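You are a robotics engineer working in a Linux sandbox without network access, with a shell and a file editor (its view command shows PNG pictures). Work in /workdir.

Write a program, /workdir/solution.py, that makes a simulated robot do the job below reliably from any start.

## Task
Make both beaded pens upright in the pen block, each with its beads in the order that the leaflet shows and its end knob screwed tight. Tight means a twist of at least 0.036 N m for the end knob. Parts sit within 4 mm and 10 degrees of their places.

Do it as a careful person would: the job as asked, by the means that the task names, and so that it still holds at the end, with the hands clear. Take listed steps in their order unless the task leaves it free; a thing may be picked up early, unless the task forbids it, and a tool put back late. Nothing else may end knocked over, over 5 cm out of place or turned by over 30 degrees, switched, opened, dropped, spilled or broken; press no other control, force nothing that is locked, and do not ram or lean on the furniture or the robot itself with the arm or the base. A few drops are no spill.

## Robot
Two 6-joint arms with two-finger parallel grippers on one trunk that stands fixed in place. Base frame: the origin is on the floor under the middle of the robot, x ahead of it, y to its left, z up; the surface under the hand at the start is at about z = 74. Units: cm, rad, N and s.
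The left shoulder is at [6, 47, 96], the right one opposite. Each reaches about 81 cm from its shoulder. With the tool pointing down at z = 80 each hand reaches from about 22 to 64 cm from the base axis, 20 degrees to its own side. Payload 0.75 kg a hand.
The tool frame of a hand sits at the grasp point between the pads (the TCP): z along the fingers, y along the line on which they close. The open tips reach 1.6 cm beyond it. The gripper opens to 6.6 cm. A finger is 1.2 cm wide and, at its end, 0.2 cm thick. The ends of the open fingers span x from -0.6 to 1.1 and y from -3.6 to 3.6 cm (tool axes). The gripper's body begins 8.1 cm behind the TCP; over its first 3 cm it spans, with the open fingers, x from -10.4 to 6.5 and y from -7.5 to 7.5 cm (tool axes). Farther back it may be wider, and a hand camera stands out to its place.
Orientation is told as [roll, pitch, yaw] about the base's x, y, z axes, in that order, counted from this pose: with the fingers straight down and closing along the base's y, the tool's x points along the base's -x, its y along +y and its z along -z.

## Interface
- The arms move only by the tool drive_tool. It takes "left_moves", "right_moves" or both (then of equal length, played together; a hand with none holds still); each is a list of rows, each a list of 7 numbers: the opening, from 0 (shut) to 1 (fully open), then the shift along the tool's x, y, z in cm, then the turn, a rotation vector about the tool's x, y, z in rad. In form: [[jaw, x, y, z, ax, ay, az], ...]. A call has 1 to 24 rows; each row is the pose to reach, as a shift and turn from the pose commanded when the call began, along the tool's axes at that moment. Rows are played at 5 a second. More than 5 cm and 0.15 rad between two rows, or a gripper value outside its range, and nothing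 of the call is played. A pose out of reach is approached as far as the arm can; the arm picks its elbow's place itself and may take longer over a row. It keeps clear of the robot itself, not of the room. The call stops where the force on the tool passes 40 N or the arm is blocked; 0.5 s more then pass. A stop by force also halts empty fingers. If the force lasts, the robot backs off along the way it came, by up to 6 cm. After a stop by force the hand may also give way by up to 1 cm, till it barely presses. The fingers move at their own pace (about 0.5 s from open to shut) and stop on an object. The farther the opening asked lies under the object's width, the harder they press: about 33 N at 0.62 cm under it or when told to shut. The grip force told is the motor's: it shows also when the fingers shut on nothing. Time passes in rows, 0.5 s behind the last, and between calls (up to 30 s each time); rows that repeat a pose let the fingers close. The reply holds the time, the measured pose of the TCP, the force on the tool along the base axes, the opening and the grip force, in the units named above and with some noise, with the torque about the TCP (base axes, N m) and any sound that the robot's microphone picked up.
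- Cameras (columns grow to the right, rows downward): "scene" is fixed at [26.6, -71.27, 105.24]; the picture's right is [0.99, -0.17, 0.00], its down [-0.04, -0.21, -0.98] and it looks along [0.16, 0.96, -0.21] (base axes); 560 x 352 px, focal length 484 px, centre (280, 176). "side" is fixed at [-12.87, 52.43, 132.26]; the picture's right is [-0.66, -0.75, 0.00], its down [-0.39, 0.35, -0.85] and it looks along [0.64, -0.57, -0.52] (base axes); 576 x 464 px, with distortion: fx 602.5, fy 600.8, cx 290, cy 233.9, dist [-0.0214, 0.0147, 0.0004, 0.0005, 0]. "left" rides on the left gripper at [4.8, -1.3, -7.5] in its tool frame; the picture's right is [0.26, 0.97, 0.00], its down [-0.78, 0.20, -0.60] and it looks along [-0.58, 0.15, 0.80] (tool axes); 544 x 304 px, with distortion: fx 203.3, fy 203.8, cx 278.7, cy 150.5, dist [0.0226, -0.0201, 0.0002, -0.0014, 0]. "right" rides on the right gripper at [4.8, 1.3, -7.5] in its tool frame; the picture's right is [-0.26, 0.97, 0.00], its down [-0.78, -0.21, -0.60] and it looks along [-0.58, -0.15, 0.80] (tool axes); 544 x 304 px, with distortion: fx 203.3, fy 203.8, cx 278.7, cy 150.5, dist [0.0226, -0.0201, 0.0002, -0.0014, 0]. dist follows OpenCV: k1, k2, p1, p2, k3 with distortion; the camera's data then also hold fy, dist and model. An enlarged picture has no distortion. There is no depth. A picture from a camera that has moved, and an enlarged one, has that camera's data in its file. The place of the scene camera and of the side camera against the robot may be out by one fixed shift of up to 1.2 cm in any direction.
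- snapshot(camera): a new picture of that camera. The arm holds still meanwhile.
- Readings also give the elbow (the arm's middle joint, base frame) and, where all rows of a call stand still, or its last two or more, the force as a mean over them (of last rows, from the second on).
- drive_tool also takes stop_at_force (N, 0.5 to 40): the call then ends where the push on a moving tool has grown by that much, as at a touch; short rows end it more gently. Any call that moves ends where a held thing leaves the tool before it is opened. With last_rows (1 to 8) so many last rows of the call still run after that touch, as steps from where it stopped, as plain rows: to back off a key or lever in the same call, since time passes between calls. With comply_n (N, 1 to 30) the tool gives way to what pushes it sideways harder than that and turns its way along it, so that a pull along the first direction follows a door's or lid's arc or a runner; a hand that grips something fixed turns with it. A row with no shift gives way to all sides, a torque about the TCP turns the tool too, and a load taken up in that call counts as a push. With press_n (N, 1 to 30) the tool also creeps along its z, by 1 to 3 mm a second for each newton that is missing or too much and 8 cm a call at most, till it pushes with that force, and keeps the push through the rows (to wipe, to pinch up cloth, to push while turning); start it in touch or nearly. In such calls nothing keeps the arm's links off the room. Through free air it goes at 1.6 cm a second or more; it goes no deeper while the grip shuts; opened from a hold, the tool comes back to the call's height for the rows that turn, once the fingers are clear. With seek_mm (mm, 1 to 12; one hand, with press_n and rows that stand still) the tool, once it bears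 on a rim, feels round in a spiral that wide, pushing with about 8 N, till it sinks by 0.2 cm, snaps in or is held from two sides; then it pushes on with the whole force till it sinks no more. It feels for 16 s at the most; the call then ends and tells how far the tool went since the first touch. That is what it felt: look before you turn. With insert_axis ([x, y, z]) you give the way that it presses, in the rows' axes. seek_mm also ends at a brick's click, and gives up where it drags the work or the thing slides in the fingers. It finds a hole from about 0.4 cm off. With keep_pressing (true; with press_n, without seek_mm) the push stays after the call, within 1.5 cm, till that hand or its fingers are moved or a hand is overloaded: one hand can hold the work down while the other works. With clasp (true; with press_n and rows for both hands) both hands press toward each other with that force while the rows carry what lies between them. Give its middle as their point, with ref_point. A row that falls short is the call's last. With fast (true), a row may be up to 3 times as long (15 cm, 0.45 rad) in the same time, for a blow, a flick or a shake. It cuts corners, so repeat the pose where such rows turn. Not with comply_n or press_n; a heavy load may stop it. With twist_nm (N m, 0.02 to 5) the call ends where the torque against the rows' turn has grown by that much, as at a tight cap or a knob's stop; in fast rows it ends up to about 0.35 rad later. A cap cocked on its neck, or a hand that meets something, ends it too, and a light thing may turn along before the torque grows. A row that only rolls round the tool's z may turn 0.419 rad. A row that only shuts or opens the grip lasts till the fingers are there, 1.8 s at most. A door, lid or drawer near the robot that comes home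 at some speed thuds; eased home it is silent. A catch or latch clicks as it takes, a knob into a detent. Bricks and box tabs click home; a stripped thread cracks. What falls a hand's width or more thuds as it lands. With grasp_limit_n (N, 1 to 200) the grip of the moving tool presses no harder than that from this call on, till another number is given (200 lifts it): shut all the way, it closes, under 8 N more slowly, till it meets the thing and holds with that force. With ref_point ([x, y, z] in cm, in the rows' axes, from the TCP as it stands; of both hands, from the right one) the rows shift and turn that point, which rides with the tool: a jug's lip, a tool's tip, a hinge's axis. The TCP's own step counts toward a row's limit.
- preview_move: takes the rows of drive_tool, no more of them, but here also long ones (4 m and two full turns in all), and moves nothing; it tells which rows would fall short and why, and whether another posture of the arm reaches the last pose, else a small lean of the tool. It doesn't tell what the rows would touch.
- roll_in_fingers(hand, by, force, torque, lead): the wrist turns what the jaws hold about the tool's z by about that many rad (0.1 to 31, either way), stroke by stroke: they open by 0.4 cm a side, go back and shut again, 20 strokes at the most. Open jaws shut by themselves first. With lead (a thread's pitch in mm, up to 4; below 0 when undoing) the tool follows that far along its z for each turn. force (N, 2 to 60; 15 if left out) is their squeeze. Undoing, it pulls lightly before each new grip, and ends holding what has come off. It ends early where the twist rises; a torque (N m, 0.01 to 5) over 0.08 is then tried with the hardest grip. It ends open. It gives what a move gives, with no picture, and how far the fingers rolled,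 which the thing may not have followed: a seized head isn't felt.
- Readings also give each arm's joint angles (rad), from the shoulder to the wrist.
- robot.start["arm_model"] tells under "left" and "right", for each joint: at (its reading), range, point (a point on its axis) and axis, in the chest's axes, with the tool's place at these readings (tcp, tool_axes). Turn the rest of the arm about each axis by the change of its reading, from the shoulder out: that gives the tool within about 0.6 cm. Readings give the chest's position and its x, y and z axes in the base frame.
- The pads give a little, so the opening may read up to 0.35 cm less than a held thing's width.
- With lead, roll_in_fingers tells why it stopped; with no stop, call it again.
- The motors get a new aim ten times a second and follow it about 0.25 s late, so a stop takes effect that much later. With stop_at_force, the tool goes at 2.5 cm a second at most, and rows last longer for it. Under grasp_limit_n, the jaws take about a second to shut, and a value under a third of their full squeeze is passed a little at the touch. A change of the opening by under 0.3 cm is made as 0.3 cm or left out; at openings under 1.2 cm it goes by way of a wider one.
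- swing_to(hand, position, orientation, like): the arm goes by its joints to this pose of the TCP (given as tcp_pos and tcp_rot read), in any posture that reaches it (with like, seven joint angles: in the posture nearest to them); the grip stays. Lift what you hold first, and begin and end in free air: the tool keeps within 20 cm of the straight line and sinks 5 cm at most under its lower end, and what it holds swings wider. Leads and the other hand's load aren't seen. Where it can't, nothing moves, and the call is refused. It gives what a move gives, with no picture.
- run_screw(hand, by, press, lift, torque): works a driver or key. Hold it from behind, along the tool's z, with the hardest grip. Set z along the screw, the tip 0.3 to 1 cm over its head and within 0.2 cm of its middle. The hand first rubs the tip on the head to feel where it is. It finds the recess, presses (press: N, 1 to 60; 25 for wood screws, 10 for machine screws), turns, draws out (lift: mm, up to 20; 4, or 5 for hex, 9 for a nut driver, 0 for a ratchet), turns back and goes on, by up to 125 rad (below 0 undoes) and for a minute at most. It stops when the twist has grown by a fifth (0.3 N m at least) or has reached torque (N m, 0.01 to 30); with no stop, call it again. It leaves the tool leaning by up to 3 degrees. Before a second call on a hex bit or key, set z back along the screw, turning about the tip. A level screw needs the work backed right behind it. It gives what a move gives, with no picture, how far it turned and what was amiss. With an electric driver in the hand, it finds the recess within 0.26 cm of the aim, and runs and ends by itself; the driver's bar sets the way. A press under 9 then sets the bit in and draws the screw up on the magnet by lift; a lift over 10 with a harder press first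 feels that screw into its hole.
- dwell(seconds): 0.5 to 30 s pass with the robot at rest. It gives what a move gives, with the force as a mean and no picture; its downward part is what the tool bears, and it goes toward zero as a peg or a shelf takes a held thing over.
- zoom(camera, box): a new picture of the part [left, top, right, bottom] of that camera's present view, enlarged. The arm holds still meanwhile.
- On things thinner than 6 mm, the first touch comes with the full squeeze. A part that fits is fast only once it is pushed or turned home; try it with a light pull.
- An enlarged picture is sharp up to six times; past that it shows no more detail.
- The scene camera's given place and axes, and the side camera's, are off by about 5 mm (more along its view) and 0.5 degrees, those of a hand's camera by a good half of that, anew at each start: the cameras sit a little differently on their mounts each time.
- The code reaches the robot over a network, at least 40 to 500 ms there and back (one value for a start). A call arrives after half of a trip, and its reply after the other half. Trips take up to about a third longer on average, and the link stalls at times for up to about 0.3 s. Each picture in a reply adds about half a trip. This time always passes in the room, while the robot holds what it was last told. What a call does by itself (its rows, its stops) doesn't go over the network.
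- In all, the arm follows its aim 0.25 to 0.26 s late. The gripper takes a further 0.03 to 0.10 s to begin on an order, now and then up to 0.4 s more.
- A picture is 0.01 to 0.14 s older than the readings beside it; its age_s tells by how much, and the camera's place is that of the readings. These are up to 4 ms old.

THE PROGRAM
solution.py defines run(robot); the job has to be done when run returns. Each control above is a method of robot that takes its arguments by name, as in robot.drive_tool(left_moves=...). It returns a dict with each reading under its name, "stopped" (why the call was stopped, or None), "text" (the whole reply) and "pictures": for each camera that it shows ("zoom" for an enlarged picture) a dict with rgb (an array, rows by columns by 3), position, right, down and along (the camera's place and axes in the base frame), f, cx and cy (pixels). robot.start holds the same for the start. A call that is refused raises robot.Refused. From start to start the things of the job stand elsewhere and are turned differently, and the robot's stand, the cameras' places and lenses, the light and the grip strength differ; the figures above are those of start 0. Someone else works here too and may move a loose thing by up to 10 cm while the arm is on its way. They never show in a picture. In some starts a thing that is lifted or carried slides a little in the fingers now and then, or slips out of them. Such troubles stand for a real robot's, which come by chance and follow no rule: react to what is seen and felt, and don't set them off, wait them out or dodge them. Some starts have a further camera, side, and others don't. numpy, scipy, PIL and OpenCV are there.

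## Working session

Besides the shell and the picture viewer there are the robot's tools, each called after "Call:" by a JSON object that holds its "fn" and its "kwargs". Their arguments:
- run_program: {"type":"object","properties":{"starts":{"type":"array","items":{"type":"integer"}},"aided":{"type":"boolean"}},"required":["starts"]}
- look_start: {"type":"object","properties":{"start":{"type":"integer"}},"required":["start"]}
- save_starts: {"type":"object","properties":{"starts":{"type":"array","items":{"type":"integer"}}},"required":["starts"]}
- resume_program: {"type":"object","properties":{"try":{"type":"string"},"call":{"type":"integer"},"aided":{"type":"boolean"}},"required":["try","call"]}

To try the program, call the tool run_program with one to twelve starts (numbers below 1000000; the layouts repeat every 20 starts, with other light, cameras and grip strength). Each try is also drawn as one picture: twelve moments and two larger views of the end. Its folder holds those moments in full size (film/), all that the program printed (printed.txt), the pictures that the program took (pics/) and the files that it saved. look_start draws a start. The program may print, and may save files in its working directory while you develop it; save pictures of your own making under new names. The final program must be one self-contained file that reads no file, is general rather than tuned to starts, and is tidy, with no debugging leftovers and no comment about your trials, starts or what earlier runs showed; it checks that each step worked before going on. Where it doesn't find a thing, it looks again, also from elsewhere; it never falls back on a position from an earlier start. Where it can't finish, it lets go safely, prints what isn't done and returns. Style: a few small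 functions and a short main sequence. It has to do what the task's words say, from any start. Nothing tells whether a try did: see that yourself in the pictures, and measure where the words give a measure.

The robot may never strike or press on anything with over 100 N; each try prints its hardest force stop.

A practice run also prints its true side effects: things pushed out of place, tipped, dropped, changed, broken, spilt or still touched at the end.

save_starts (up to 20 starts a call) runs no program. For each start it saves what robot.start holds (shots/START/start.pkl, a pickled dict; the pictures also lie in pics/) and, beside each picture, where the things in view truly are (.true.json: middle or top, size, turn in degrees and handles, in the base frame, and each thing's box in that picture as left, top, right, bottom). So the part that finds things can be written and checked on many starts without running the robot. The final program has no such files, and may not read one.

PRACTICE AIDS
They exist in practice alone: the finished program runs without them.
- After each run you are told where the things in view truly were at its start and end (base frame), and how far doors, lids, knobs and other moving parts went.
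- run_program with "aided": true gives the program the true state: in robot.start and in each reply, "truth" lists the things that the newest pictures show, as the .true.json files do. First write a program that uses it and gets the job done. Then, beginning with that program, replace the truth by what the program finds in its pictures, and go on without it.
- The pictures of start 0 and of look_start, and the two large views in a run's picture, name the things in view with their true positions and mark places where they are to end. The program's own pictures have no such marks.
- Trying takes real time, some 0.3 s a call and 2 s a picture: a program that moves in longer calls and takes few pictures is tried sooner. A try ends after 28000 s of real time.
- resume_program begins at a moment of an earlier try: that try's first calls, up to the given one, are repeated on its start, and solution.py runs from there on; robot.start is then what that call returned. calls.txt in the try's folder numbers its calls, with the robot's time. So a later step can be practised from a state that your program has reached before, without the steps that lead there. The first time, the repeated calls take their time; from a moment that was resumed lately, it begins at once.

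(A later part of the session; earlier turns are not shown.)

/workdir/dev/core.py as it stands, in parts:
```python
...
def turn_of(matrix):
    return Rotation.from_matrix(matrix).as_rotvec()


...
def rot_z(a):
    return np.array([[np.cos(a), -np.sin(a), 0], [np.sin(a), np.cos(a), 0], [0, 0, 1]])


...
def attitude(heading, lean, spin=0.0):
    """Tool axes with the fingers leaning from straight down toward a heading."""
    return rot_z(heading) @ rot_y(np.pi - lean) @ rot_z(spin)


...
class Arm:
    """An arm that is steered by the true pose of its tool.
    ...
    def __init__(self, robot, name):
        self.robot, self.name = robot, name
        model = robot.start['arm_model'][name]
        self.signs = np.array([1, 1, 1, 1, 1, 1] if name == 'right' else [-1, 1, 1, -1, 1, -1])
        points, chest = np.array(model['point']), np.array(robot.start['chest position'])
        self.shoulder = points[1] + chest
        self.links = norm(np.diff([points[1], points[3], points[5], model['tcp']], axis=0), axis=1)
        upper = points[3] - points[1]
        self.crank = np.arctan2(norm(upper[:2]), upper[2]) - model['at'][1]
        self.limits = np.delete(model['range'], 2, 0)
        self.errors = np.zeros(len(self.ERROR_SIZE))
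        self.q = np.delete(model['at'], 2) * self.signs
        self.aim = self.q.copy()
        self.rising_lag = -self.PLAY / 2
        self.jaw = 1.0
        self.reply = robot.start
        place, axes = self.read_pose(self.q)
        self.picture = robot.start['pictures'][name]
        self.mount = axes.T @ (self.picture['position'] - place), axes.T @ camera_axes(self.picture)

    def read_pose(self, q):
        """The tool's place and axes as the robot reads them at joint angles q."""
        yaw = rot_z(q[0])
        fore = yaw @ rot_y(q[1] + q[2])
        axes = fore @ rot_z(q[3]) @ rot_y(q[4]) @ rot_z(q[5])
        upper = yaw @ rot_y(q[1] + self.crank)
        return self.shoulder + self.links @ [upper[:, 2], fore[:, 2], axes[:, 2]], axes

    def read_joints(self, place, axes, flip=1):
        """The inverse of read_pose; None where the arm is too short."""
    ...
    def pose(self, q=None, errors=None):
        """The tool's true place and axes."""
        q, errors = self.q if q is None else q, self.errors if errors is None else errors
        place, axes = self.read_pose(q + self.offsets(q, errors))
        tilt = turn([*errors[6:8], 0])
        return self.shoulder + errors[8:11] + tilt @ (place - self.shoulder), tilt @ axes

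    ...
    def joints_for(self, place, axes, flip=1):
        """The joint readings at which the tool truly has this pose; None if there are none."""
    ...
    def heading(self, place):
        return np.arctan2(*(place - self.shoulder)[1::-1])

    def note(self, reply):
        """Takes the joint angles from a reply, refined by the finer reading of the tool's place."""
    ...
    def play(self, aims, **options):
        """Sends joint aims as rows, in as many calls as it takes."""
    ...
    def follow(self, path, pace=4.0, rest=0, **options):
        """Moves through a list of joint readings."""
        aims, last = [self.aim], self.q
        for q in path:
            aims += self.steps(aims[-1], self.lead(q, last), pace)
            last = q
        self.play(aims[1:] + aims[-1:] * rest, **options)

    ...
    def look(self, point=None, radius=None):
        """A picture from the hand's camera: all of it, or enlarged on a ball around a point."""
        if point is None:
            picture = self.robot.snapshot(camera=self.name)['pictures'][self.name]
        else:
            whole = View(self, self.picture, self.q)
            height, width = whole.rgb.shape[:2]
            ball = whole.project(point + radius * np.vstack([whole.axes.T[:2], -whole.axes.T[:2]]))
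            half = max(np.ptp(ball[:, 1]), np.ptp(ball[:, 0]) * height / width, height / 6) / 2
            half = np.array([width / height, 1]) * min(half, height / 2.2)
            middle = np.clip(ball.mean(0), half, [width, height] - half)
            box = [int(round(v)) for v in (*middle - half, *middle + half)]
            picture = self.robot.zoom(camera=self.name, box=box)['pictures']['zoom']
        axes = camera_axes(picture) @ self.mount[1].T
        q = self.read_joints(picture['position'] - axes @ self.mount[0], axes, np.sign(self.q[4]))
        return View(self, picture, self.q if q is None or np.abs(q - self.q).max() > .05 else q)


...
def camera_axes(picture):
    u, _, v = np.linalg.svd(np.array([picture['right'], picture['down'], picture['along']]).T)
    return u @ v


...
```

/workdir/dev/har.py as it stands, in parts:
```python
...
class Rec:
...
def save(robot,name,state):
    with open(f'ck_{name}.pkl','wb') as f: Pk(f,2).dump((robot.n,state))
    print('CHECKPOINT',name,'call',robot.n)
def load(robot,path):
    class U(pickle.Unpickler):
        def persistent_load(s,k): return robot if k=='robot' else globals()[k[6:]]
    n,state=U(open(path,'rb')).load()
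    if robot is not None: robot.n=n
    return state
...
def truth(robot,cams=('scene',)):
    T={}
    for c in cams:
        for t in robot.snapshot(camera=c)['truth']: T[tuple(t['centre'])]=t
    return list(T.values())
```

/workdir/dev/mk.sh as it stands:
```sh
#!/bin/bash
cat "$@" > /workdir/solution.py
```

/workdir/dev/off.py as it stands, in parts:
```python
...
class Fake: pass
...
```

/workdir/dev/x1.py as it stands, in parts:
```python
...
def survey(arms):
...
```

View /workdir/v/f.png

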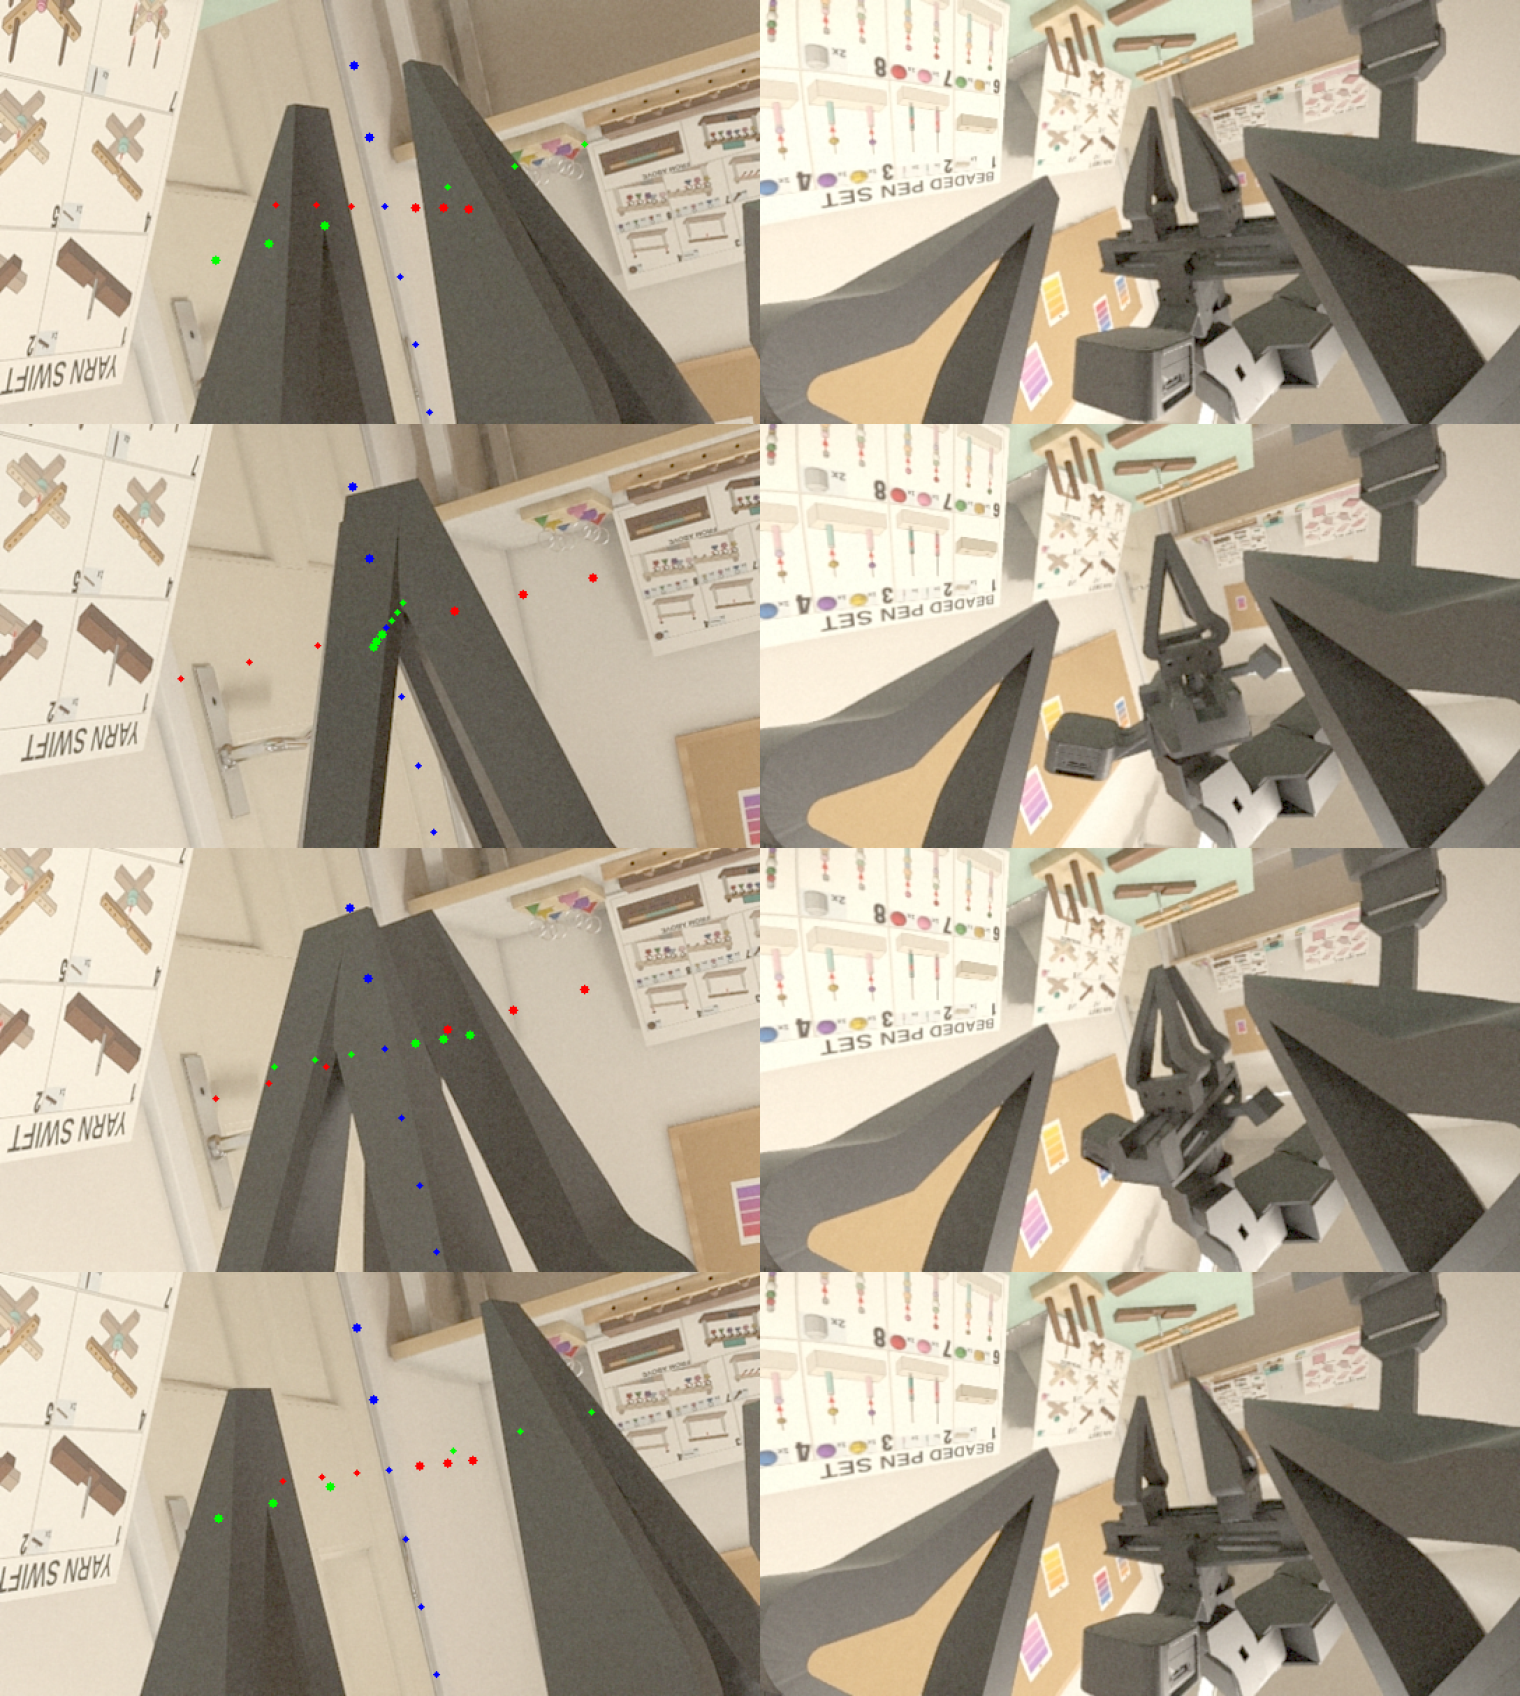

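```bash
cd /workdir && cat > dev/e8.py <<'E'
def run(robot):
    robot=Rec(robot)
    S=load(robot,'/workdir/runs/011_start17/ck_cal.pkl');L,Rr=arms=S['arms']
    out=[]
    for a,p,l in((L,[48,4,93],.6),):
        p=np.array(p,float);A=attitude(a.heading(p),l);q=a.joints_for(p,A)
        a.follow([q-.05],rest=1)
        seq=[(0,2),(0,2),(2,2),(4,2),(6,2),(4,2),(2,2),(0,2),(-2,2),(-4,2),(-6,2),(-8,2),(-11,2),(-14,2),(-17,2),(-20,2),(-24,2),(-28,2),(-32,2),(-32,2),(-32,20),(-28,2),(-24,2),(-20,2),(-17,2),(-14,2),(-11,2),(-8,2),(-5,2),(-2,2),(1,2),(4,2),(-30,2),(0,2),(-30,2),(0,2)]
        for d,n in seq:
            a.play([q+d*1e-3]*n);q1=a.q.copy();v=a.look(p,1)
            print(d,n,((v.q-q)*1e3).round(1),((v.q-a.aim)*1e3).round(1),((q1-v.q)*1e3).round(1))
E
dev/mk.sh dev/core.py dev/vis.py dev/har.py dev/x1.py dev/e8.py
```

```text
(no output)
```

Call:
{"fn": "resume_program", "kwargs": {"try": "runs/011_start17", "call": 54, "aided": true}}

```text
start 17: the program crashed; ended at 85 s after 2 calls; force stops 0; side effects: none; picture: runs/015_start17/film.png
truly, at the start (base frame, cm): pen block middle [34.8, 3.9, 75.9], turned 5.0 degrees; round bead middle [55.5, 3.2, 74.7], turned 61.0 degrees; spacer bead middle [41.2, -13.1, 75.8], turned -92.0 degrees; large bead middle [45.6, 1.8, 75.0], turned -90.0 degrees; faceted bead middle [51.4, -9.6, 74.7], turned 158.0 degrees; round bead middle [32.1, -6.0, 74.7], turned 44.0 degrees; pen blank middle [44.4, 26.8, 76.2], turned -94.0 degrees; faceted bead middle [50.2, 0.9, 74.7], turned -138.0 degrees; round bead middle [46.2, -18.0, 76.1], turned 34.0 degrees; large bead middle [30.3, -15.1, 75.0], turned -58.0 degrees; spacer bead middle [51.2, -13.4, 75.8], turned -92.0 degrees; round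 bead middle [38.5, -2.6, 74.7], turned 98.0 degrees; pen blank middle [44.1, 21.2, 76.2], turned -94.0 degrees; end knob middle [44.4, 14.1, 74.7], turned 22.0 degrees; end knob middle [48.2, 2.0, 74.7], turned -87.0 degrees; pen rest middle [47.4, 23.8, 75.0], turned -94.0 degrees
truly, at the end (base frame, cm): pen block middle [34.8, 3.9, 75.9], turned 5.0 degrees; round bead middle [55.5, 3.2, 74.7], turned 61.0 degrees; spacer bead middle [41.2, -13.1, 75.8], turned -92.0 degrees; large bead middle [45.6, 1.8, 75.0], turned -90.0 degrees; faceted bead middle [51.4, -9.6, 74.7], turned 158.0 degrees; round bead middle [32.1, -6.0, 74.7], turned 44.0 degrees; pen blank middle [44.4, 26.8, 76.2], turned -94.0 degrees; faceted bead middle [50.2, 0.9, 74.7], turned -138.0 degrees; round bead middle [46.2, -18.0, 76.1], turned 34.0 degrees; large bead middle [30.3, -15.1, 75.0], turned -58.0 degrees; spacer bead middle [51.2, -13.4, 75.8], turned -92.0 degrees; round bead middle [38.5, -2.6, 74.7], turned 98.0 degrees; pen blank middle [44.1, 21.2, 76.2], turned -94.0 degrees; end knob middle [44.4, 14.1, 74.7], turned 22.0 degrees; end knob middle [48.2, 2.0, 74.7], turned -87.0 degrees; bead board middle [46.2, -15.8, 74.9], turned -92.0 degrees
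Traceback (most recent call last):
  File "solution.py", line 587, in run
    a.play([q+d*1e-3]*n);q1=a.q.copy();v=a.look(p,1)
    ~~~~~~^^^^^^^^^^^^^^
  File "solution.py", line 166, in play
    self.note(self.robot.drive_tool(**{self.name + '_moves': rows}, **options))
              ~~~~~~~~~~~~~~~~~~~~~^^^^^^^^^^^^^^^^^^^^^^^^^^^^^^^^^^^^^^^^^^^
  File "solution.py", line 485, in g
    s.n+=1;return f(**kw)
                  ~^^^^^^
Refused: row 1 steps farther than a row can; nothing moved
```

```bash
cd /workdir && cat runs/015_start17/printed.txt
```

```text
Traceback (most recent call last):
  File "solution.py", line 587, in run
    a.play([q+d*1e-3]*n);q1=a.q.copy();v=a.look(p,1)
    ~~~~~~^^^^^^^^^^^^^^
  File "solution.py", line 166, in play
    self.note(self.robot.drive_tool(**{self.name + '_moves': rows}, **options))
              ~~~~~~~~~~~~~~~~~~~~~^^^^^^^^^^^^^^^^^^^^^^^^^^^^^^^^^^^^^^^^^^^
  File "solution.py", line 485, in g
    s.n+=1;return f(**kw)
                  ~^^^^^^
Refused: row 1 steps farther than a row can; nothing moved
```

```bash
cd /workdir && sed -i 's/a.follow(\[q-.05\],rest=1)/a.follow([q-.04],rest=1);a.play([q-.02])/' dev/e8.py && dev/mk.sh dev/core.py dev/vis.py dev/har.py dev/x1.py dev/e8.py
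```

```text
(no output)
```

Call:
{"fn": "resume_program", "kwargs": {"try": "runs/011_start17", "call": 54, "aided": true}}

```text
start 17: the program ran to its end; ended at 131 s after 74 calls; force stops 0; side effects: none; picture: runs/016_start17/film.png
truly, at the start (base frame, cm): pen block middle [34.8, 3.9, 75.9], turned 5.0 degrees; round bead middle [55.5, 3.2, 74.7], turned 61.0 degrees; spacer bead middle [41.2, -13.1, 75.8], turned -92.0 degrees; large bead middle [45.6, 1.8, 75.0], turned -90.0 degrees; faceted bead middle [51.4, -9.6, 74.7], turned 158.0 degrees; round bead middle [32.1, -6.0, 74.7], turned 44.0 degrees; pen blank middle [44.4, 26.8, 76.2], turned -94.0 degrees; faceted bead middle [50.2, 0.9, 74.7], turned -138.0 degrees; round bead middle [46.2, -18.0, 76.1], turned 34.0 degrees; large bead middle [30.3, -15.1, 75.0], turned -58.0 degrees; spacer bead middle [51.2, -13.4, 75.8], turned -92.0 degrees; round bead middle [38.5, -2.6, 74.7], turned 98.0 degrees; pen blank middle [44.1, 21.2, 76.2], turned -94.0 degrees; end knob middle [44.4, 14.1, 74.7], turned 22.0 degrees; end knob middle [48.2, 2.0, 74.7], turned -87.0 degrees; pen rest middle [47.4, 23.8, 75.0], turned -94.0 degrees
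truly, at the end (base frame, cm): pen block middle [34.8, 3.9, 75.9], turned 5.0 degrees; round bead middle [55.5, 3.2, 74.7], turned 61.0 degrees; spacer bead middle [41.2, -13.1, 75.8], turned -92.0 degrees; large bead middle [45.6, 1.8, 75.0], turned -90.0 degrees; faceted bead middle [51.4, -9.6, 74.7], turned 158.0 degrees; round bead middle [32.1, -6.0, 74.7], turned 44.0 degrees; pen blank middle [44.4, 26.8, 76.2], turned -94.0 degrees; faceted bead middle [50.2, 0.9, 74.7], turned -138.0 degrees; round bead middle [46.2, -18.0, 76.1], turned 34.0 degrees; large bead middle [30.3, -15.1, 75.0], turned -58.0 degrees; spacer bead middle [51.2, -13.4, 75.8], turned -92.0 degrees; round bead middle [38.5, -2.6, 74.7], turned 98.0 degrees; pen blank middle [44.1, 21.2, 76.2], turned -94.0 degrees; end knob middle [44.4, 14.1, 74.7], turned 22.0 degrees; end knob middle [48.2, 2.0, 74.7], turned -87.0 degrees; leaflet middle [71.3, 9.2, 87.3], turned -87.0 degrees
 -12.4   3.6   7.   -5. ]
-17 2 [-13.6   0.6  -9.5 -11.  -12.7 -18.9] [ 3.4 17.6  7.5  6.   4.3 -1.9] [ -2.2   4.7 -12.    5.3   6.8  -6.5]
-20 2 [-13.3  -0.8  -8.9 -26.5 -14.7  -7.8] [ 6.7 19.2 11.1 -6.5  5.3 12.2] [ -2.8   5.7 -14.3   6.7   8.4  -6.5]
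-24 2 [-20.2  -0.5 -13.4 -21.8 -19.1 -23.3] [ 3.8 23.5 10.6  2.2  4.9  0.7] [ -1.6   4.6 -12.5   3.8   8.6  -3.1]
-28 2 [-26.5  -2.2 -19.1 -27.2 -21.3 -24.8] [ 1.5 25.8  8.9  0.8  6.7  3.2] [ -2.    6.1 -14.2   5.4   8.5  -5.5]
-32 2 [-27.2  -5.1 -22.1 -33.6 -27.6 -27.4] [ 4.8 26.9  9.9 -1.6  4.4  4.6] [ -1.9   4.9 -12.6   5.    8.4  -5.9]
-32 2 [-27.5  -5.3 -22.9 -32.9 -28.5 -28. ] [ 4.5 26.7  9.1 -0.9  3.5  4. ] [ -1.7   4.2 -12.1   4.3   8.7  -5.4]
-32 20 [-28.   -7.9 -25.7 -33.  -28.7 -28. ] [ 4.  24.1  6.3 -1.   3.3  4. ] [ -1.5   4.8 -12.5   4.4   7.1  -5.4]
-28 2 [-28.4  -9.3 -24.5 -23.3 -26.8 -33.1] [-0.4 18.7  3.5  4.7  1.2 -5.1] [ -1.4   5.2 -13.2   5.6   7.7  -4.2]
-24 2 [-26.6  -9.8 -20.9 -25.1 -25.1 -23.2] [-2.6 14.2  3.1 -1.1 -1.1  0.8] [ -2.2   5.5 -14.3   5.2   7.7  -7.2]
-20 2 [-22.5  -8.7 -23.3 -21.4 -22.7 -14.8] [-2.5 11.3 -3.3 -1.4 -2.7  5.2] [ -2.3   4.2 -11.4   4.6   6.3  -6.5]
-17 2 [-17.7  -9.3 -13.6 -20.9 -21.1  -9.7] [-0.7  7.7  3.4 -3.9 -4.1  7.3] [ -2.4   4.9 -12.5   6.1   6.3  -4.7]
-14 2 [-14.7  -9.2  -8.5 -20.7 -19.5  -5.5] [-0.7  4.8  5.5 -6.7 -5.5  8.5] [ -1.3   4.2 -12.    4.    7.3  -5.9]
-11 2 [-12.2  -9.3  -7.3 -19.4 -19.2  -1.2] [-1.2  1.7  3.7 -8.4 -8.2  9.8] [ -2.1   4.3 -12.7   6.6   8.1  -6.2]
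-8 2 [ -7.3  -9.1  -7.4 -13.9  -8.    0.6] [ 0.7 -1.1  0.6 -5.9  0.   8.6] [ -1.7   4.5 -11.2   4.1   5.6  -4.9]
-5 2 [ -4.3  -9.1  -6.1 -15.1  -7.3   7.2] [  0.7  -4.1  -1.1 -10.1  -2.3  12.2] [ -1.8   4.4 -11.6   5.3   6.2  -5.6]
-2 2 [-4.1 -5.1 -4.1 -0.4  3.  -3.8] [-2.1 -3.1 -2.1  1.6  5.  -1.8] [ -1.9   4.5 -11.6   4.6   6.2  -5.5]
1 2 [ 1.  -4.3  1.1 -2.   2.8  6.5] [-0.  -5.3  0.1 -3.   1.8  5.5] [ -1.7   4.2 -11.2   4.1   6.7  -4.8]
4 2 [ 5.3 -3.4  6.7 -3.   0.7 15.2] [ 1.3 -7.4  2.7 -7.  -3.3 11.2] [ -1.5   4.9 -13.6   4.4   7.9  -5.5]
-30 2 [-31.2  -4.2 -18.5 -28.2 -29.5 -30.1] [-1.2 25.8 11.5  1.8  0.5 -0.1] [ -2.2   4.5 -12.5   8.5   7.9  -9.3]
0 2 [ 4.1 -1.8 -4.7 -6.5 -4.7  6.6] [ 4.1 -1.8 -4.7 -6.5 -4.7  6.6] [ -1.3   4.2 -11.3   3.7   6.5  -4.9]
-30 2 [-25.8  -3.7 -24.  -28.8 -24.7 -22.4] [ 4.2 26.3  6.   1.2  5.3  7.6] [ -1.3   5.6 -12.3   5.2   8.   -4. ]
0 2 [ 8.8 -4.2  7.4 -9.9 -7.1 15.8] [ 8.8 -4.2  7.4 -9.9 -7.1 15.8] [ -1.9   4.8 -13.3   2.1   7.8  -2.1]
```

```bash
cd /workdir && cat runs/016_start17/printed.txt
```

```text
0 2 [ 2.1 -3.9  1.8 -5.6 -7.   9.6] [ 2.1 -3.9  1.8 -5.6 -7.   9.6] [ -2.1   4.6 -12.5   4.8   8.3  -4.9]
0 2 [ 2.  -3.7  2.3 -5.5 -6.8  9.5] [ 2.  -3.7  2.3 -5.5 -6.8  9.5] [ -1.9   4.5 -12.5   4.7   8.4  -4.9]
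2 2 [ 1.8 -2.2  6.9  3.2 -5.9  3.1] [-0.2 -4.2  4.9  1.2 -7.9  1.1] [ -1.5   5.2 -12.6   3.1   7.2  -3.4]
4 2 [ 1.6 -0.4  6.3  3.4 -3.3  5.7] [-2.4 -4.4  2.3 -0.6 -7.3  1.7] [ -1.4   4.4 -11.1   4.8   6.   -4.1]
6 2 [ 5.9  0.7  6.3 -2.5  7.2 16.8] [-0.1 -5.3  0.3 -8.5  1.2 10.8] [ -2.    4.5 -11.1   4.9   6.3  -5.1]
4 2 [6.3 0.1 9.  1.1 5.1 7.6] [ 2.3 -3.9  5.  -2.9  1.1  3.6] [ -2.5   5.3 -13.1   5.4   7.6  -5.9]
2 2 [5.8 0.5 8.8 3.2 0.9 3.5] [ 3.8 -1.5  6.8  1.2 -1.1  1.5] [ -2.    4.6 -12.    5.2   7.4  -5.8]
0 2 [ 2.3  0.8  7.7  7.1  3.2 -2.3] [ 2.3  0.8  7.7  7.1  3.2 -2.3] [ -2.    4.7 -11.5   4.    5.7  -3. ]
-2 2 [ 2.4  0.8  8.   0.4 -0.4 -1.5] [ 4.4  2.8 10.   2.4  1.6  0.5] [ -1.7   4.5 -11.6   4.    6.4  -3.9]
-4 2 [ 0.5  0.8  5.2  0.5 -3.7 -6.2] [ 4.5  4.8  9.2  4.5  0.3 -2.2] [ -1.7   4.5 -11.7   3.9   6.5  -5.2]
-6 2 [-0.1  1.1  4.4 -7.4 -6.9  1.5] [ 5.9  7.1 10.4 -1.4 -0.9  7.5] [ -2.    4.5 -12.2   4.7   7.6  -5.8]
-8 2 [-0.2  0.9  3.7 -7.5 -6.8  0.1] [ 7.8  8.9 11.7  0.5  1.2  8.1] [ -2.    4.5 -11.7   4.7   6.2  -5.5]
-11 2 [ -5.1   0.3   0.5  -9.1 -12.8  -8.2] [ 5.9 11.3 11.5  1.9 -1.8  2.8] [ -1.7   5.  -12.6   4.3   7.2  -4.1]
-14 2 [ -9.1   0.5  -8.4  -8.3  -7.5 -13.3] [ 4.9 14.5  5.6  5.7  6.5  0.7] [ -1.4   5.  -12.4   3.6   7.   -5. ]
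-17 2 [-13.6   0.6  -9.5 -11.  -12.7 -18.9] [ 3.4 17.6  7.5  6.   4.3 -1.9] [ -2.2   4.7 -12.    5.3   6.8  -6.5]
-20 2 [-13.3  -0.8  -8.9 -26.5 -14.7  -7.8] [ 6.7 19.2 11.1 -6.5  5.3 12.2] [ -2.8   5.7 -14.3   6.7   8.4  -6.5]
-24 2 [-20.2  -0.5 -13.4 -21.8 -19.1 -23.3] [ 3.8 23.5 10.6  2.2  4.9  0.7] [ -1.6   4.6 -12.5   3.8   8.6  -3.1]
-28 2 [-26.5  -2.2 -19.1 -27.2 -21.3 -24.8] [ 1.5 25.8  8.9  0.8  6.7  3.2] [ -2.    6.1 -14.2   5.4   8.5  -5.5]
-32 2 [-27.2  -5.1 -22.1 -33.6 -27.6 -27.4] [ 4.8 26.9  9.9 -1.6  4.4  4.6] [ -1.9   4.9 -12.6   5.    8.4  -5.9]
-32 2 [-27.5  -5.3 -22.9 -32.9 -28.5 -28. ] [ 4.5 26.7  9.1 -0.9  3.5  4. ] [ -1.7   4.2 -12.1   4.3   8.7  -5.4]
-32 20 [-28.   -7.9 -25.7 -33.  -28.7 -28. ] [ 4.  24.1  6.3 -1.   3.3  4. ] [ -1.5   4.8 -12.5   4.4   7.1  -5.4]
-28 2 [-28.4  -9.3 -24.5 -23.3 -26.8 -33.1] [-0.4 18.7  3.5  4.7  1.2 -5.1] [ -1.4   5.2 -13.2   5.6   7.7  -4.2]
-24 2 [-26.6  -9.8 -20.9 -25.1 -25.1 -23.2] [-2.6 14.2  3.1 -1.1 -1.1  0.8] [ -2.2   5.5 -14.3   5.2   7.7  -7.2]
-20 2 [-22.5  -8.7 -23.3 -21.4 -22.7 -14.8] [-2.5 11.3 -3.3 -1.4 -2.7  5.2] [ -2.3   4.2 -11.4   4.6   6.3  -6.5]
-17 2 [-17.7  -9.3 -13.6 -20.9 -21.1  -9.7] [-0.7  7.7  3.4 -3.9 -4.1  7.3] [ -2.4   4.9 -12.5   6.1   6.3  -4.7]
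-14 2 [-14.7  -9.2  -8.5 -20.7 -19.5  -5.5] [-0.7  4.8  5.5 -6.7 -5.5  8.5] [ -1.3   4.2 -12.    4.    7.3  -5.9]
-11 2 [-12.2  -9.3  -7.3 -19.4 -19.2  -1.2] [-1.2  1.7  3.7 -8.4 -8.2  9.8] [ -2.1   4.3 -12.7   6.6   8.1  -6.2]
-8 2 [ -7.3  -9.1  -7.4 -13.9  -8.    0.6] [ 0.7 -1.1  0.6 -5.9  0.   8.6] [ -1.7   4.5 -11.2   4.1   5.6  -4.9]
-5 2 [ -4.3  -9.1  -6.1 -15.1  -7.3   7.2] [  0.7  -4.1  -1.1 -10.1  -2.3  12.2] [ -1.8   4.4 -11.6   5.3   6.2  -5.6]
-2 2 [-4.1 -5.1 -4.1 -0.4  3.  -3.8] [-2.1 -3.1 -2.1  1.6  5.  -1.8] [ -1.9   4.5 -11.6   4.6   6.2  -5.5]
1 2 [ 1.  -4.3  1.1 -2.   2.8  6.5] [-0.  -5.3  0.1 -3.   1.8  5.5] [ -1.7   4.2 -11.2   4.1   6.7  -4.8]
4 2 [ 5.3 -3.4  6.7 -3.   0.7 15.2] [ 1.3 -7.4  2.7 -7.  -3.3 11.2] [ -1.5   4.9 -13.6   4.4   7.9  -5.5]
-30 2 [-31.2  -4.2 -18.5 -28.2 -29.5 -30.1] [-1.2 25.8 11.5  1.8  0.5 -0.1] [ -2.2   4.5 -12.5   8.5   7.9  -9.3]
0 2 [ 4.1 -1.8 -4.7 -6.5 -4.7  6.6] [ 4.1 -1.8 -4.7 -6.5 -4.7  6.6] [ -1.3   4.2 -11.3   3.7   6.5  -4.9]
-30 2 [-25.8  -3.7 -24.  -28.8 -24.7 -22.4] [ 4.2 26.3  6.   1.2  5.3  7.6] [ -1.3   5.6 -12.3   5.2   8.   -4. ]
0 2 [ 8.8 -4.2  7.4 -9.9 -7.1 15.8] [ 8.8 -4.2  7.4 -9.9 -7.1 15.8] [ -1.9   4.8 -13.3   2.1   7.8  -2.1]
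```

```bash
cd /workdir && cat > /tmp/a.py <<'E'
import os;os.environ['PARTS']='core vis har x1'
from dev.off import *
import re
S=load(None,'runs/011_start17/ck_cal.pkl');L,Rr=S['arms']
p=np.array([48,4,93.]);A=attitude(L.heading(p),.6);q=L.joints_for(p,A);print(q)
H=rot_z(L.heading(p))
for line in open('runs/016_start17/printed.txt'):
    x=np.array(re.findall(r'-?[\d.]+',line),float)
    P,R=L.read_pose(q+x[2:8]*1e-3);P0,R0=L.read_pose(q+x[0]*1e-3)
    print(x[:2],H.T@(P-P0)*10,turn_of(R0.T@R)*1e3)
st=pickle.load(open('shots/17/start.pkl','rb'))
f=Fake();f.start=st
for n in('left','right'):
    a=Arm(f,n);print(a.read_pose(a.q)[0],st[n+'_tcp_pos'],st['arm_model'][n]['tcp'],st['arm_model'][n]['at'],st[n+'_joint angles'],a.mount[0],st['pictures'][n].get('age_s'))
print(L.mount[0],Rr.mount[0])
E
dev/py /tmp/a.py
```

```text
[-0.8   0.53  1.35  0.01  0.66  0.08]
[0. 2.] [0.8  0.57 2.41] [ 1.46 -9.23  3.41]
[0. 2.] [0.63 0.52 2.07] [ 1.53 -8.33  3.48]
[2. 2.] [0.17 0.   1.46] [-1.18 -7.13  2.22]
[4. 2.] [ 0.77 -1.53  2.54] [ 0.89 -9.55  3.2 ]
[6. 2.] [-0.09 -1.11  2.9 ] [ 4.88 -4.25  4.14]
[4. 2.] [-1.37  1.02  0.24] [ 0.72  2.19 -0.6 ]
[2. 2.] [-1.56  2.42 -1.66] [-2.42  4.47 -0.66]
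[0. 2.] [-2.57  2.26 -3.87] [-4.6  12.12  1.49]
[-2.  2.] [-2.96  2.94 -5.82] [-2.68 14.7  -1.14]
[-4.  2.] [-2.56  3.26 -6.57] [-4.08 14.69 -2.23]
[-6.  2.] [-2.72  3.4  -8.32] [-1.13 16.78  1.62]
[-8.  2.] [ -3.42   4.78 -10.18] [-3.03 22.13  2.18]
[-11.   2.] [ -2.87   3.82 -11.24] [-3.04 21.28 -0.43]
[-14.   2.] [ -2.72   3.7  -11.8 ] [-4.53 26.96  1.31]
[-17.   2.] [ -2.85   2.83 -14.22] [-3.84 29.68  0.17]
[-20.   2.] [ -3.86   3.36 -16.8 ] [ 1.95 35.49  1.45]
[-24.   2.] [ -3.63   2.66 -19.24] [-1.72 39.12 -0.73]
[-28.   2.] [ -3.42   1.1  -20.24] [ 0.36 41.41  2.39]
[-32.   2.] [ -3.09   2.84 -21.12] [-0.61 41.19 -0.85]
[-32.   2.] [ -2.75   2.73 -20.56] [-0.92 39.31 -0.62]
[-32.  20.] [ -2.01   2.39 -17.8 ] [-0.75 33.7  -0.25]
[-28.   2.] [ -1.13   0.34 -13.05] [-1.62 23.5  -1.13]
[-24.   2.] [-0.75 -1.7  -9.81] [ 2.98 16.09  1.87]
[-20.   2.] [ 1.06 -1.71 -5.22] [2.63 5.17 6.03]
[-17.   2.] [-0.31 -0.88 -5.58] [3.15 6.82 4.7 ]
[-14.   2.] [-0.58 -1.21 -4.49] [4.72 4.49 3.68]
[-11.   2.] [ 0.34 -1.74 -1.56] [ 5.53 -3.2   4.05]
[-8.  2.] [-0.13 -0.29  0.42] [ 3.12 -0.73  3.33]
[-5.  2.] [ 0.75 -0.81  3.17] [ 5.1  -7.92  3.59]
[-2.  2.] [-0.2  -1.06  2.14] [ 0.13 -0.24  1.15]
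[1. 2.] [-0.16 -0.36  2.94] [ 1.5  -3.53  3.09]
[4. 2.] [ 0.09 -0.09  3.72] [ 2.81 -8.26  4.55]
[-30.   2.] [ -3.04  -0.43 -20.59] [ 1.04 37.81  1.99]
[0. 2.] [2.03 1.67 3.48] [  0.69 -11.25  -1.98]
[-30.   2.] [ -2.36   2.77 -19.24] [-1.76 37.68  4.99]
[0. 2.] [-0.64  4.07  0.37] [ 0.78 -3.9   0.69]
[ 35.2   22.47 107.27] [35.21, 22.47, 107.26] [35.22, 22.48, 11.26] [0.69743, 0.0857, 0.0, 1.42314, 0.0014, 1.64811, 0.69534] [0.698, 0.086, 0.0, 1.422, 0.002, 1.648, 0.695] [ 4.71 -1.23 -7.27] 0.093
[ 27.67  -8.1  107.31] [27.71, -8.1, 107.3] [27.69, -8.09, 11.3] [1.06256, 0.32725, 0.0, 1.08367, -0.00052, 1.74865, 1.05592] [1.063, 0.328, 0.0, 1.084, 0.0, 1.749, 1.056] [ 4.79  1.23 -7.36] 0.072
[ 4.71 -1.23 -7.27] [ 4.79  1.23 -7.36]
```

```bash
cd /workdir && cat > /tmp/a.py <<'E'
import os;os.environ['PARTS']='core vis har x1'
from dev.off import *
import json
np.set_printoptions(precision=3)
S=load(None,'runs/011_start17/ck_cal.pkl');L,Rr=S['arms']
p=np.array([48,4,93.]);A=attitude(L.heading(p),.6);q=L.joints_for(p,A)
P,R=L.read_pose(q);P1,R1=L.read_pose(q+np.array([-1.9,4.7,-12.3,4.8,7.3,-5.2])*1e-3)
print(R1.T@(P+R@L.mount[0]-P1),L.mount[0],turn_of(R1.T@R)*1e3,P-P1)
for s in range(0,20,2):
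  st=pickle.load(open(f'shots/{s}/start.pkl','rb'))
  f=Fake();f.start=st
  print(s,*[(Arm(f,n).mount[0],turn_of(Arm(f,n).mount[1])) for n in('left','right')])
print(open('runs/016_start17/pics/'+sorted(os.listdir('runs/016_start17/pics'))[-2]).read())
print(open('shots/17/pics/000_left.json').read())
E
dev/py /tmp/a.py
```

```text
[ 4.929 -1.182 -7.276] [ 4.705 -1.23  -7.274] [ 2.009  0.18  -0.078] [-0.089  0.168 -0.125]
0 (array([ 4.926, -1.161, -7.289]), array([-0.546, -0.418,  1.262])) (array([ 4.787,  1.333, -7.338]), array([-0.45 , -0.582,  1.759]))
2 (array([ 4.74 , -1.314, -7.354]), array([-0.545, -0.418,  1.263])) (array([ 4.817,  1.244, -7.409]), array([-0.448, -0.582,  1.76 ]))
4 (array([ 4.887, -1.313, -7.346]), array([-0.545, -0.419,  1.264])) (array([ 4.83 ,  1.325, -7.398]), array([-0.449, -0.583,  1.76 ]))
6 (array([ 4.773, -1.359, -7.314]), array([-0.544, -0.418,  1.265])) (array([ 4.845,  1.287, -7.365]), array([-0.448, -0.582,  1.761]))
8 (array([ 4.921, -1.284, -7.283]), array([-0.544, -0.42 ,  1.263])) (array([ 4.839,  1.342, -7.364]), array([-0.449, -0.585,  1.759]))
10 (array([ 4.933, -1.279, -7.259]), array([-0.545, -0.418,  1.264])) (array([ 4.806,  1.35 , -7.347]), array([-0.449, -0.582,  1.76 ]))
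12 (array([ 4.932, -1.247, -7.295]), array([-0.546, -0.42 ,  1.265])) (array([ 4.795,  1.309, -7.345]), array([-0.451, -0.584,  1.761]))
14 (array([ 4.815, -1.184, -7.329]), array([-0.544, -0.419,  1.263])) (array([ 4.787,  1.309, -7.395]), array([-0.448, -0.584,  1.759]))
16 (array([ 4.825, -1.357, -7.235]), array([-0.544, -0.418,  1.263])) (array([ 4.798,  1.297, -7.304]), array([-0.448, -0.583,  1.759]))
18 (array([ 4.758, -1.372, -7.317]), array([-0.545, -0.418,  1.264])) (array([ 4.975,  1.284, -7.295]), array([-0.45 , -0.582,  1.76 ]))
{"position": [42.04, 9.56, 96.22], "right": [0.6058, 0.7907, -0.088], "down": [0.3144, -0.1362, 0.9394], "along": [0.7309, -0.5968, -0.3312], "f": 1229.8, "cx": 293.9, "cy": 316.1, "age_s": 0.068}
{"position": [30.58, 21.19, 114.59], "right": [-0.254, 0.9671, 0.0123], "down": [0.7839, 0.1984, 0.5884], "along": [0.5667, 0.1591, -0.8085], "f": 203.3, "cx": 278.7, "cy": 150.5, "fy": 203.8, "dist": [0.0226, -0.0201, 0.0002, -0.0014, 0], "model": "radial", "age_s": 0.093}
```

```bash
cd /workdir && ls runs/00[1-7]*/ | head -60; cat dev/e1.py dev/lib0.py
```

```text
runs/002_start1/:
calls.txt
film
film.png
pics
printed.txt
solution.py
z0.png
z1.png
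z2.png
z3.png
z4.png

runs/003_start3/:
pics

runs/004_start3/:
calls.txt
film
film.png
pics
printed.txt
solution.py

runs/005_start1/:
calls.txt
film
film.png
log.pkl
pics
printed.txt
sfm.pkl
solution.py

runs/005_start12/:
calls.txt
film
film.png
log.pkl
pics
printed.txt
sfm.pkl
solution.py

runs/005_start6/:
calls.txt
film
film.png
log.pkl
pics
printed.txt
sfm.pkl
solution.py

runs/006_start1/:
calls.txt
film
film.png
log.pkl
pics
def run(robot):
    rng=np.random.default_rng(0); log=[]
    A={h:Arm(robot,h) for h in('left','right')}
    t0=time.time()
    for h,sg in(('right',-1),('left',1)):
        a=A[h]; o=A['left' if h=='right' else 'right']
        o.go([25,-sg*35,105],ori())
        for i in range(36):
            for _ in range(200):
                p=np.array([rng.uniform(28,52),sg*rng.uniform(-8,25)-(5 if sg>0 else 0),rng.uniform(88,102)])
                az=np.arctan2(p[1]-sg*47,p[0]-6)
                R=rv([0,0,az*rng.uniform(0,1.1)])@ori(0,rng.uniform(-.1,.7),rng.uniform(-.7,.7))
                wr=p-20*R[:,2]
                cam=p+R@[4.8,0,-7.5]; al=R@[-.58,0,.8]; hit=cam+al*(cam[2]-74)/-al[2]
                if np.linalg.norm(wr-[6,sg*47,96])<57 and al[2]<-0.3 and hit[0]<85 and (p+R@[-10.4,0,-8])[0]<56: break
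            r=a.go(p,R,hold=2)
            s=robot.snapshot(camera=h)
            log.append(dict(h=h,cp=p,cR=R,r={k:v for k,v in r.items() if k not in('truth','pictures')},pic=s['pictures'][h],truth=s['truth']))
    print(time.time()-t0)
    pickle.dump(dict(log=log,start=robot.start),open('log.pkl','wb'))
import numpy as np, time, pickle, cv2
from scipy.spatial.transform import Rotation as Rot
DOWN=np.diag([-1.,1.,-1.])
def rv(v): return Rot.from_rotvec(v).as_matrix()
def lg(R): return Rot.from_matrix(R).as_rotvec()
def pose_of(r,h):
    return np.array(r[h+'_tcp_pos'],float), Rot.from_euler('xyz',r[h+'_tcp_rot']).as_matrix()@DOWN
def ori(yaw=0,tilt=0,spin=0):
    """fingers lean by tilt toward azimuth yaw; spin about the tool z"""
    return rv([0,0,yaw])@rv([0,-tilt,0])@DOWN@rv([0,0,spin])
class Arm:
    def __init__(s,robot,h):
        s.robot,s.h=robot,h; s.r=robot.start; s.cp,s.cR=pose_of(s.r,h); s.jaw=1.0
    def pose(s): return pose_of(s.r,s.h)
    def go(s,p,R=None,step=4.0,rstep=0.13,hold=0,**kw):
        R=s.cR if R is None else R
        d=s.cR.T@(np.array(p,float)-s.cp); w=lg(s.cR.T@R)
        n=int(max(1,np.ceil(np.linalg.norm(d)/step),np.ceil(np.linalg.norm(w)/rstep)))
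        if n+hold>24:
            s.go(s.cp+s.cR@d/2,s.cR@rv(w/2),step,rstep,**kw); return s.go(p,R,step,rstep,hold,**kw)
        rows=[[s.jaw,*map(float,d*k/n),*map(float,w*k/n)] for k in list(range(1,n+1))+[n]*hold]
        s.r=s.robot.drive_tool(**{s.h+'_moves':rows},**kw)
        s.cp,s.cR=np.array(p,float),R
        if s.r['stopped']: print('stopped',s.r['stopped'])
        return s.r
```

```bash
cd /workdir && cat > /tmp/a.py <<'E'
from dev.off import *
np.set_printoptions(precision=3)
for s in (1,12,6):
    D=pickle.load(open(f'runs/005_start{s}/log.pkl','rb'));f=Fake();f.start=D['start']
    for n in('left','right'):
        a=Arm(f,n);M=[];Rs=[];d=[];Q=[];W=[];tt=[]
        for e in D['log']:
            if e['h']!=n: continue
            a.note(e['r']);P,R=a.read_pose(a.q);Rs.append(R);d.append(np.array(e['pic']['position'])-P);M.append(R.T@d[-1]);Q.append(a.q);W.append(turn_of(R@a.mount[1]@camera_axes(e['pic']).T))
            q=np.delete(e['r'][n+'_joint angles'],2)*a.signs;tt.append(a.read_pose(q)[0]-e['r'][n+'_tcp_pos'])
        M=np.array(M);A=np.concatenate([np.array(Rs),np.tile(np.eye(3),(len(Rs),1,1))],2).reshape(-1,6)
        x=np.linalg.lstsq(A,np.ravel(d),rcond=None)[0]
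        print(s,n,a.mount[0],M.mean(0),M.std(0),'fit',x,(A@x-np.ravel(d)).reshape(-1,3).std(0),'rot',np.mean(W,0),np.std(W,0),'tcp',np.mean(tt,0),np.std(tt,0))
E
dev/py /tmp/a.py
```

```text
1 left [ 4.907 -1.267 -7.361] [ 4.928 -1.314 -7.361] [0.036 0.047 0.027] fit [ 4.815 -1.279 -7.488 -0.097  0.001 -0.156] [0.016 0.015 0.018] rot [ 0.    -0.001  0.   ] [0.001 0.001 0.001] tcp [-0.007 -0.006 -0.013] [0.029 0.024 0.032]
1 right [ 4.807  1.34  -7.391] [ 4.823  1.308 -7.387] [0.029 0.02  0.02 ] fit [ 4.826  1.272 -7.463  0.006  0.048 -0.073] [0.019 0.016 0.018] rot [-0.001 -0.001  0.   ] [0.001 0.    0.001] tcp [-0.009 -0.003 -0.004] [0.024 0.027 0.032]
12 left [ 4.932 -1.247 -7.295] [ 4.956 -1.279 -7.337] [0.029 0.06  0.028] fit [ 4.823 -1.278 -7.462 -0.101  0.044 -0.16 ] [0.015 0.017 0.011] rot [-0.001 -0.     0.   ] [0.001 0.001 0.001] tcp [-0.003  0.011  0.007] [0.025 0.025 0.03 ]
12 right [ 4.795  1.309 -7.345] [ 4.816  1.303 -7.362] [0.029 0.019 0.017] fit [ 4.821  1.275 -7.453  0.015  0.044 -0.087] [0.015 0.017 0.016] rot [0.001 0.001 0.   ] [0.001 0.001 0.001] tcp [-0.005  0.002  0.019] [0.028 0.026 0.035]
6 left [ 4.773 -1.359 -7.314] [ 4.799 -1.333 -7.318] [0.039 0.031 0.016] fit [ 4.832 -1.275 -7.462  0.041 -0.094 -0.13 ] [0.013 0.012 0.015] rot [ 0.    -0.001  0.   ] [0.001 0.001 0.001] tcp [-0.025  0.008  0.01 ] [0.031 0.025 0.035]
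6 right [ 4.845  1.287 -7.365] [ 4.877  1.281 -7.397] [0.017 0.032 0.019] fit [ 4.824  1.276 -7.451 -0.041 -0.016 -0.071] [0.015 0.012 0.013] rot [-0.  0. -0.] [0.001 0.001 0.001] tcp [-0.026  0.     0.012] [0.029 0.031 0.039]
```

```bash
cd /workdir && python - <<'E'
s=open('/workdir/dev/core.py').read()
s=s.replace("""        self.mount = axes.T @ (self.picture['position'] - place), axes.T @ camera_axes(self.picture)
""","""        self.mount = np.array([4.82, 1.275 * self.signs[0], -7.46]), axes.T @ camera_axes(self.picture)
        self.camera_shift = self.picture['position'] - place - axes @ self.mount[0]
""")
s=s.replace("self.read_joints(picture['position'] - axes @ self.mount[0]","self.read_joints(picture['position'] - self.camera_shift - axes @ self.mount[0]")
open('/workdir/dev/core.py','w').write(s)
E
cat > dev/e8.py <<'E'
def run(robot):
    robot=Rec(robot)
    L,Rr=arms=[Arm(robot,h) for h in('left','right')]
    views=survey(arms)
    T=truth(robot,('scene','side'))
    save(robot,'cal',dict(arms=arms,views=views,T=T))
    for a,p,l in((L,[48,4,93],.6),):
        p=np.array(p,float);A=attitude(a.heading(p),l);H=rot_z(a.heading(p))
        J=lambda z:a.joints_for(p+[0,0,z],A)
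        for rows,rest in((1,1),(4,1),(1,0),(8,3)):
            a.follow([J(8)]);a.play([J(z) for z in(7,6,5,4,3.5,3,3)]);z=3;print('rows',rows,rest)
            for k in range(10):
                a.play([J(z-.3*(i+1)/rows) for i in range(rows)]+[J(z-.3)]*rest);z-=.3
                P,R=a.pose();print(H.T@(P-p-[0,0,z])*10,((a.q-a.aim)*1e3).round(1))
        v=a.look(p,1);print((v.q-a.q)*1e3)
E
dev/mk.sh dev/core.py dev/vis.py dev/har.py dev/x1.py dev/e8.py
```

```text
(no output)
```

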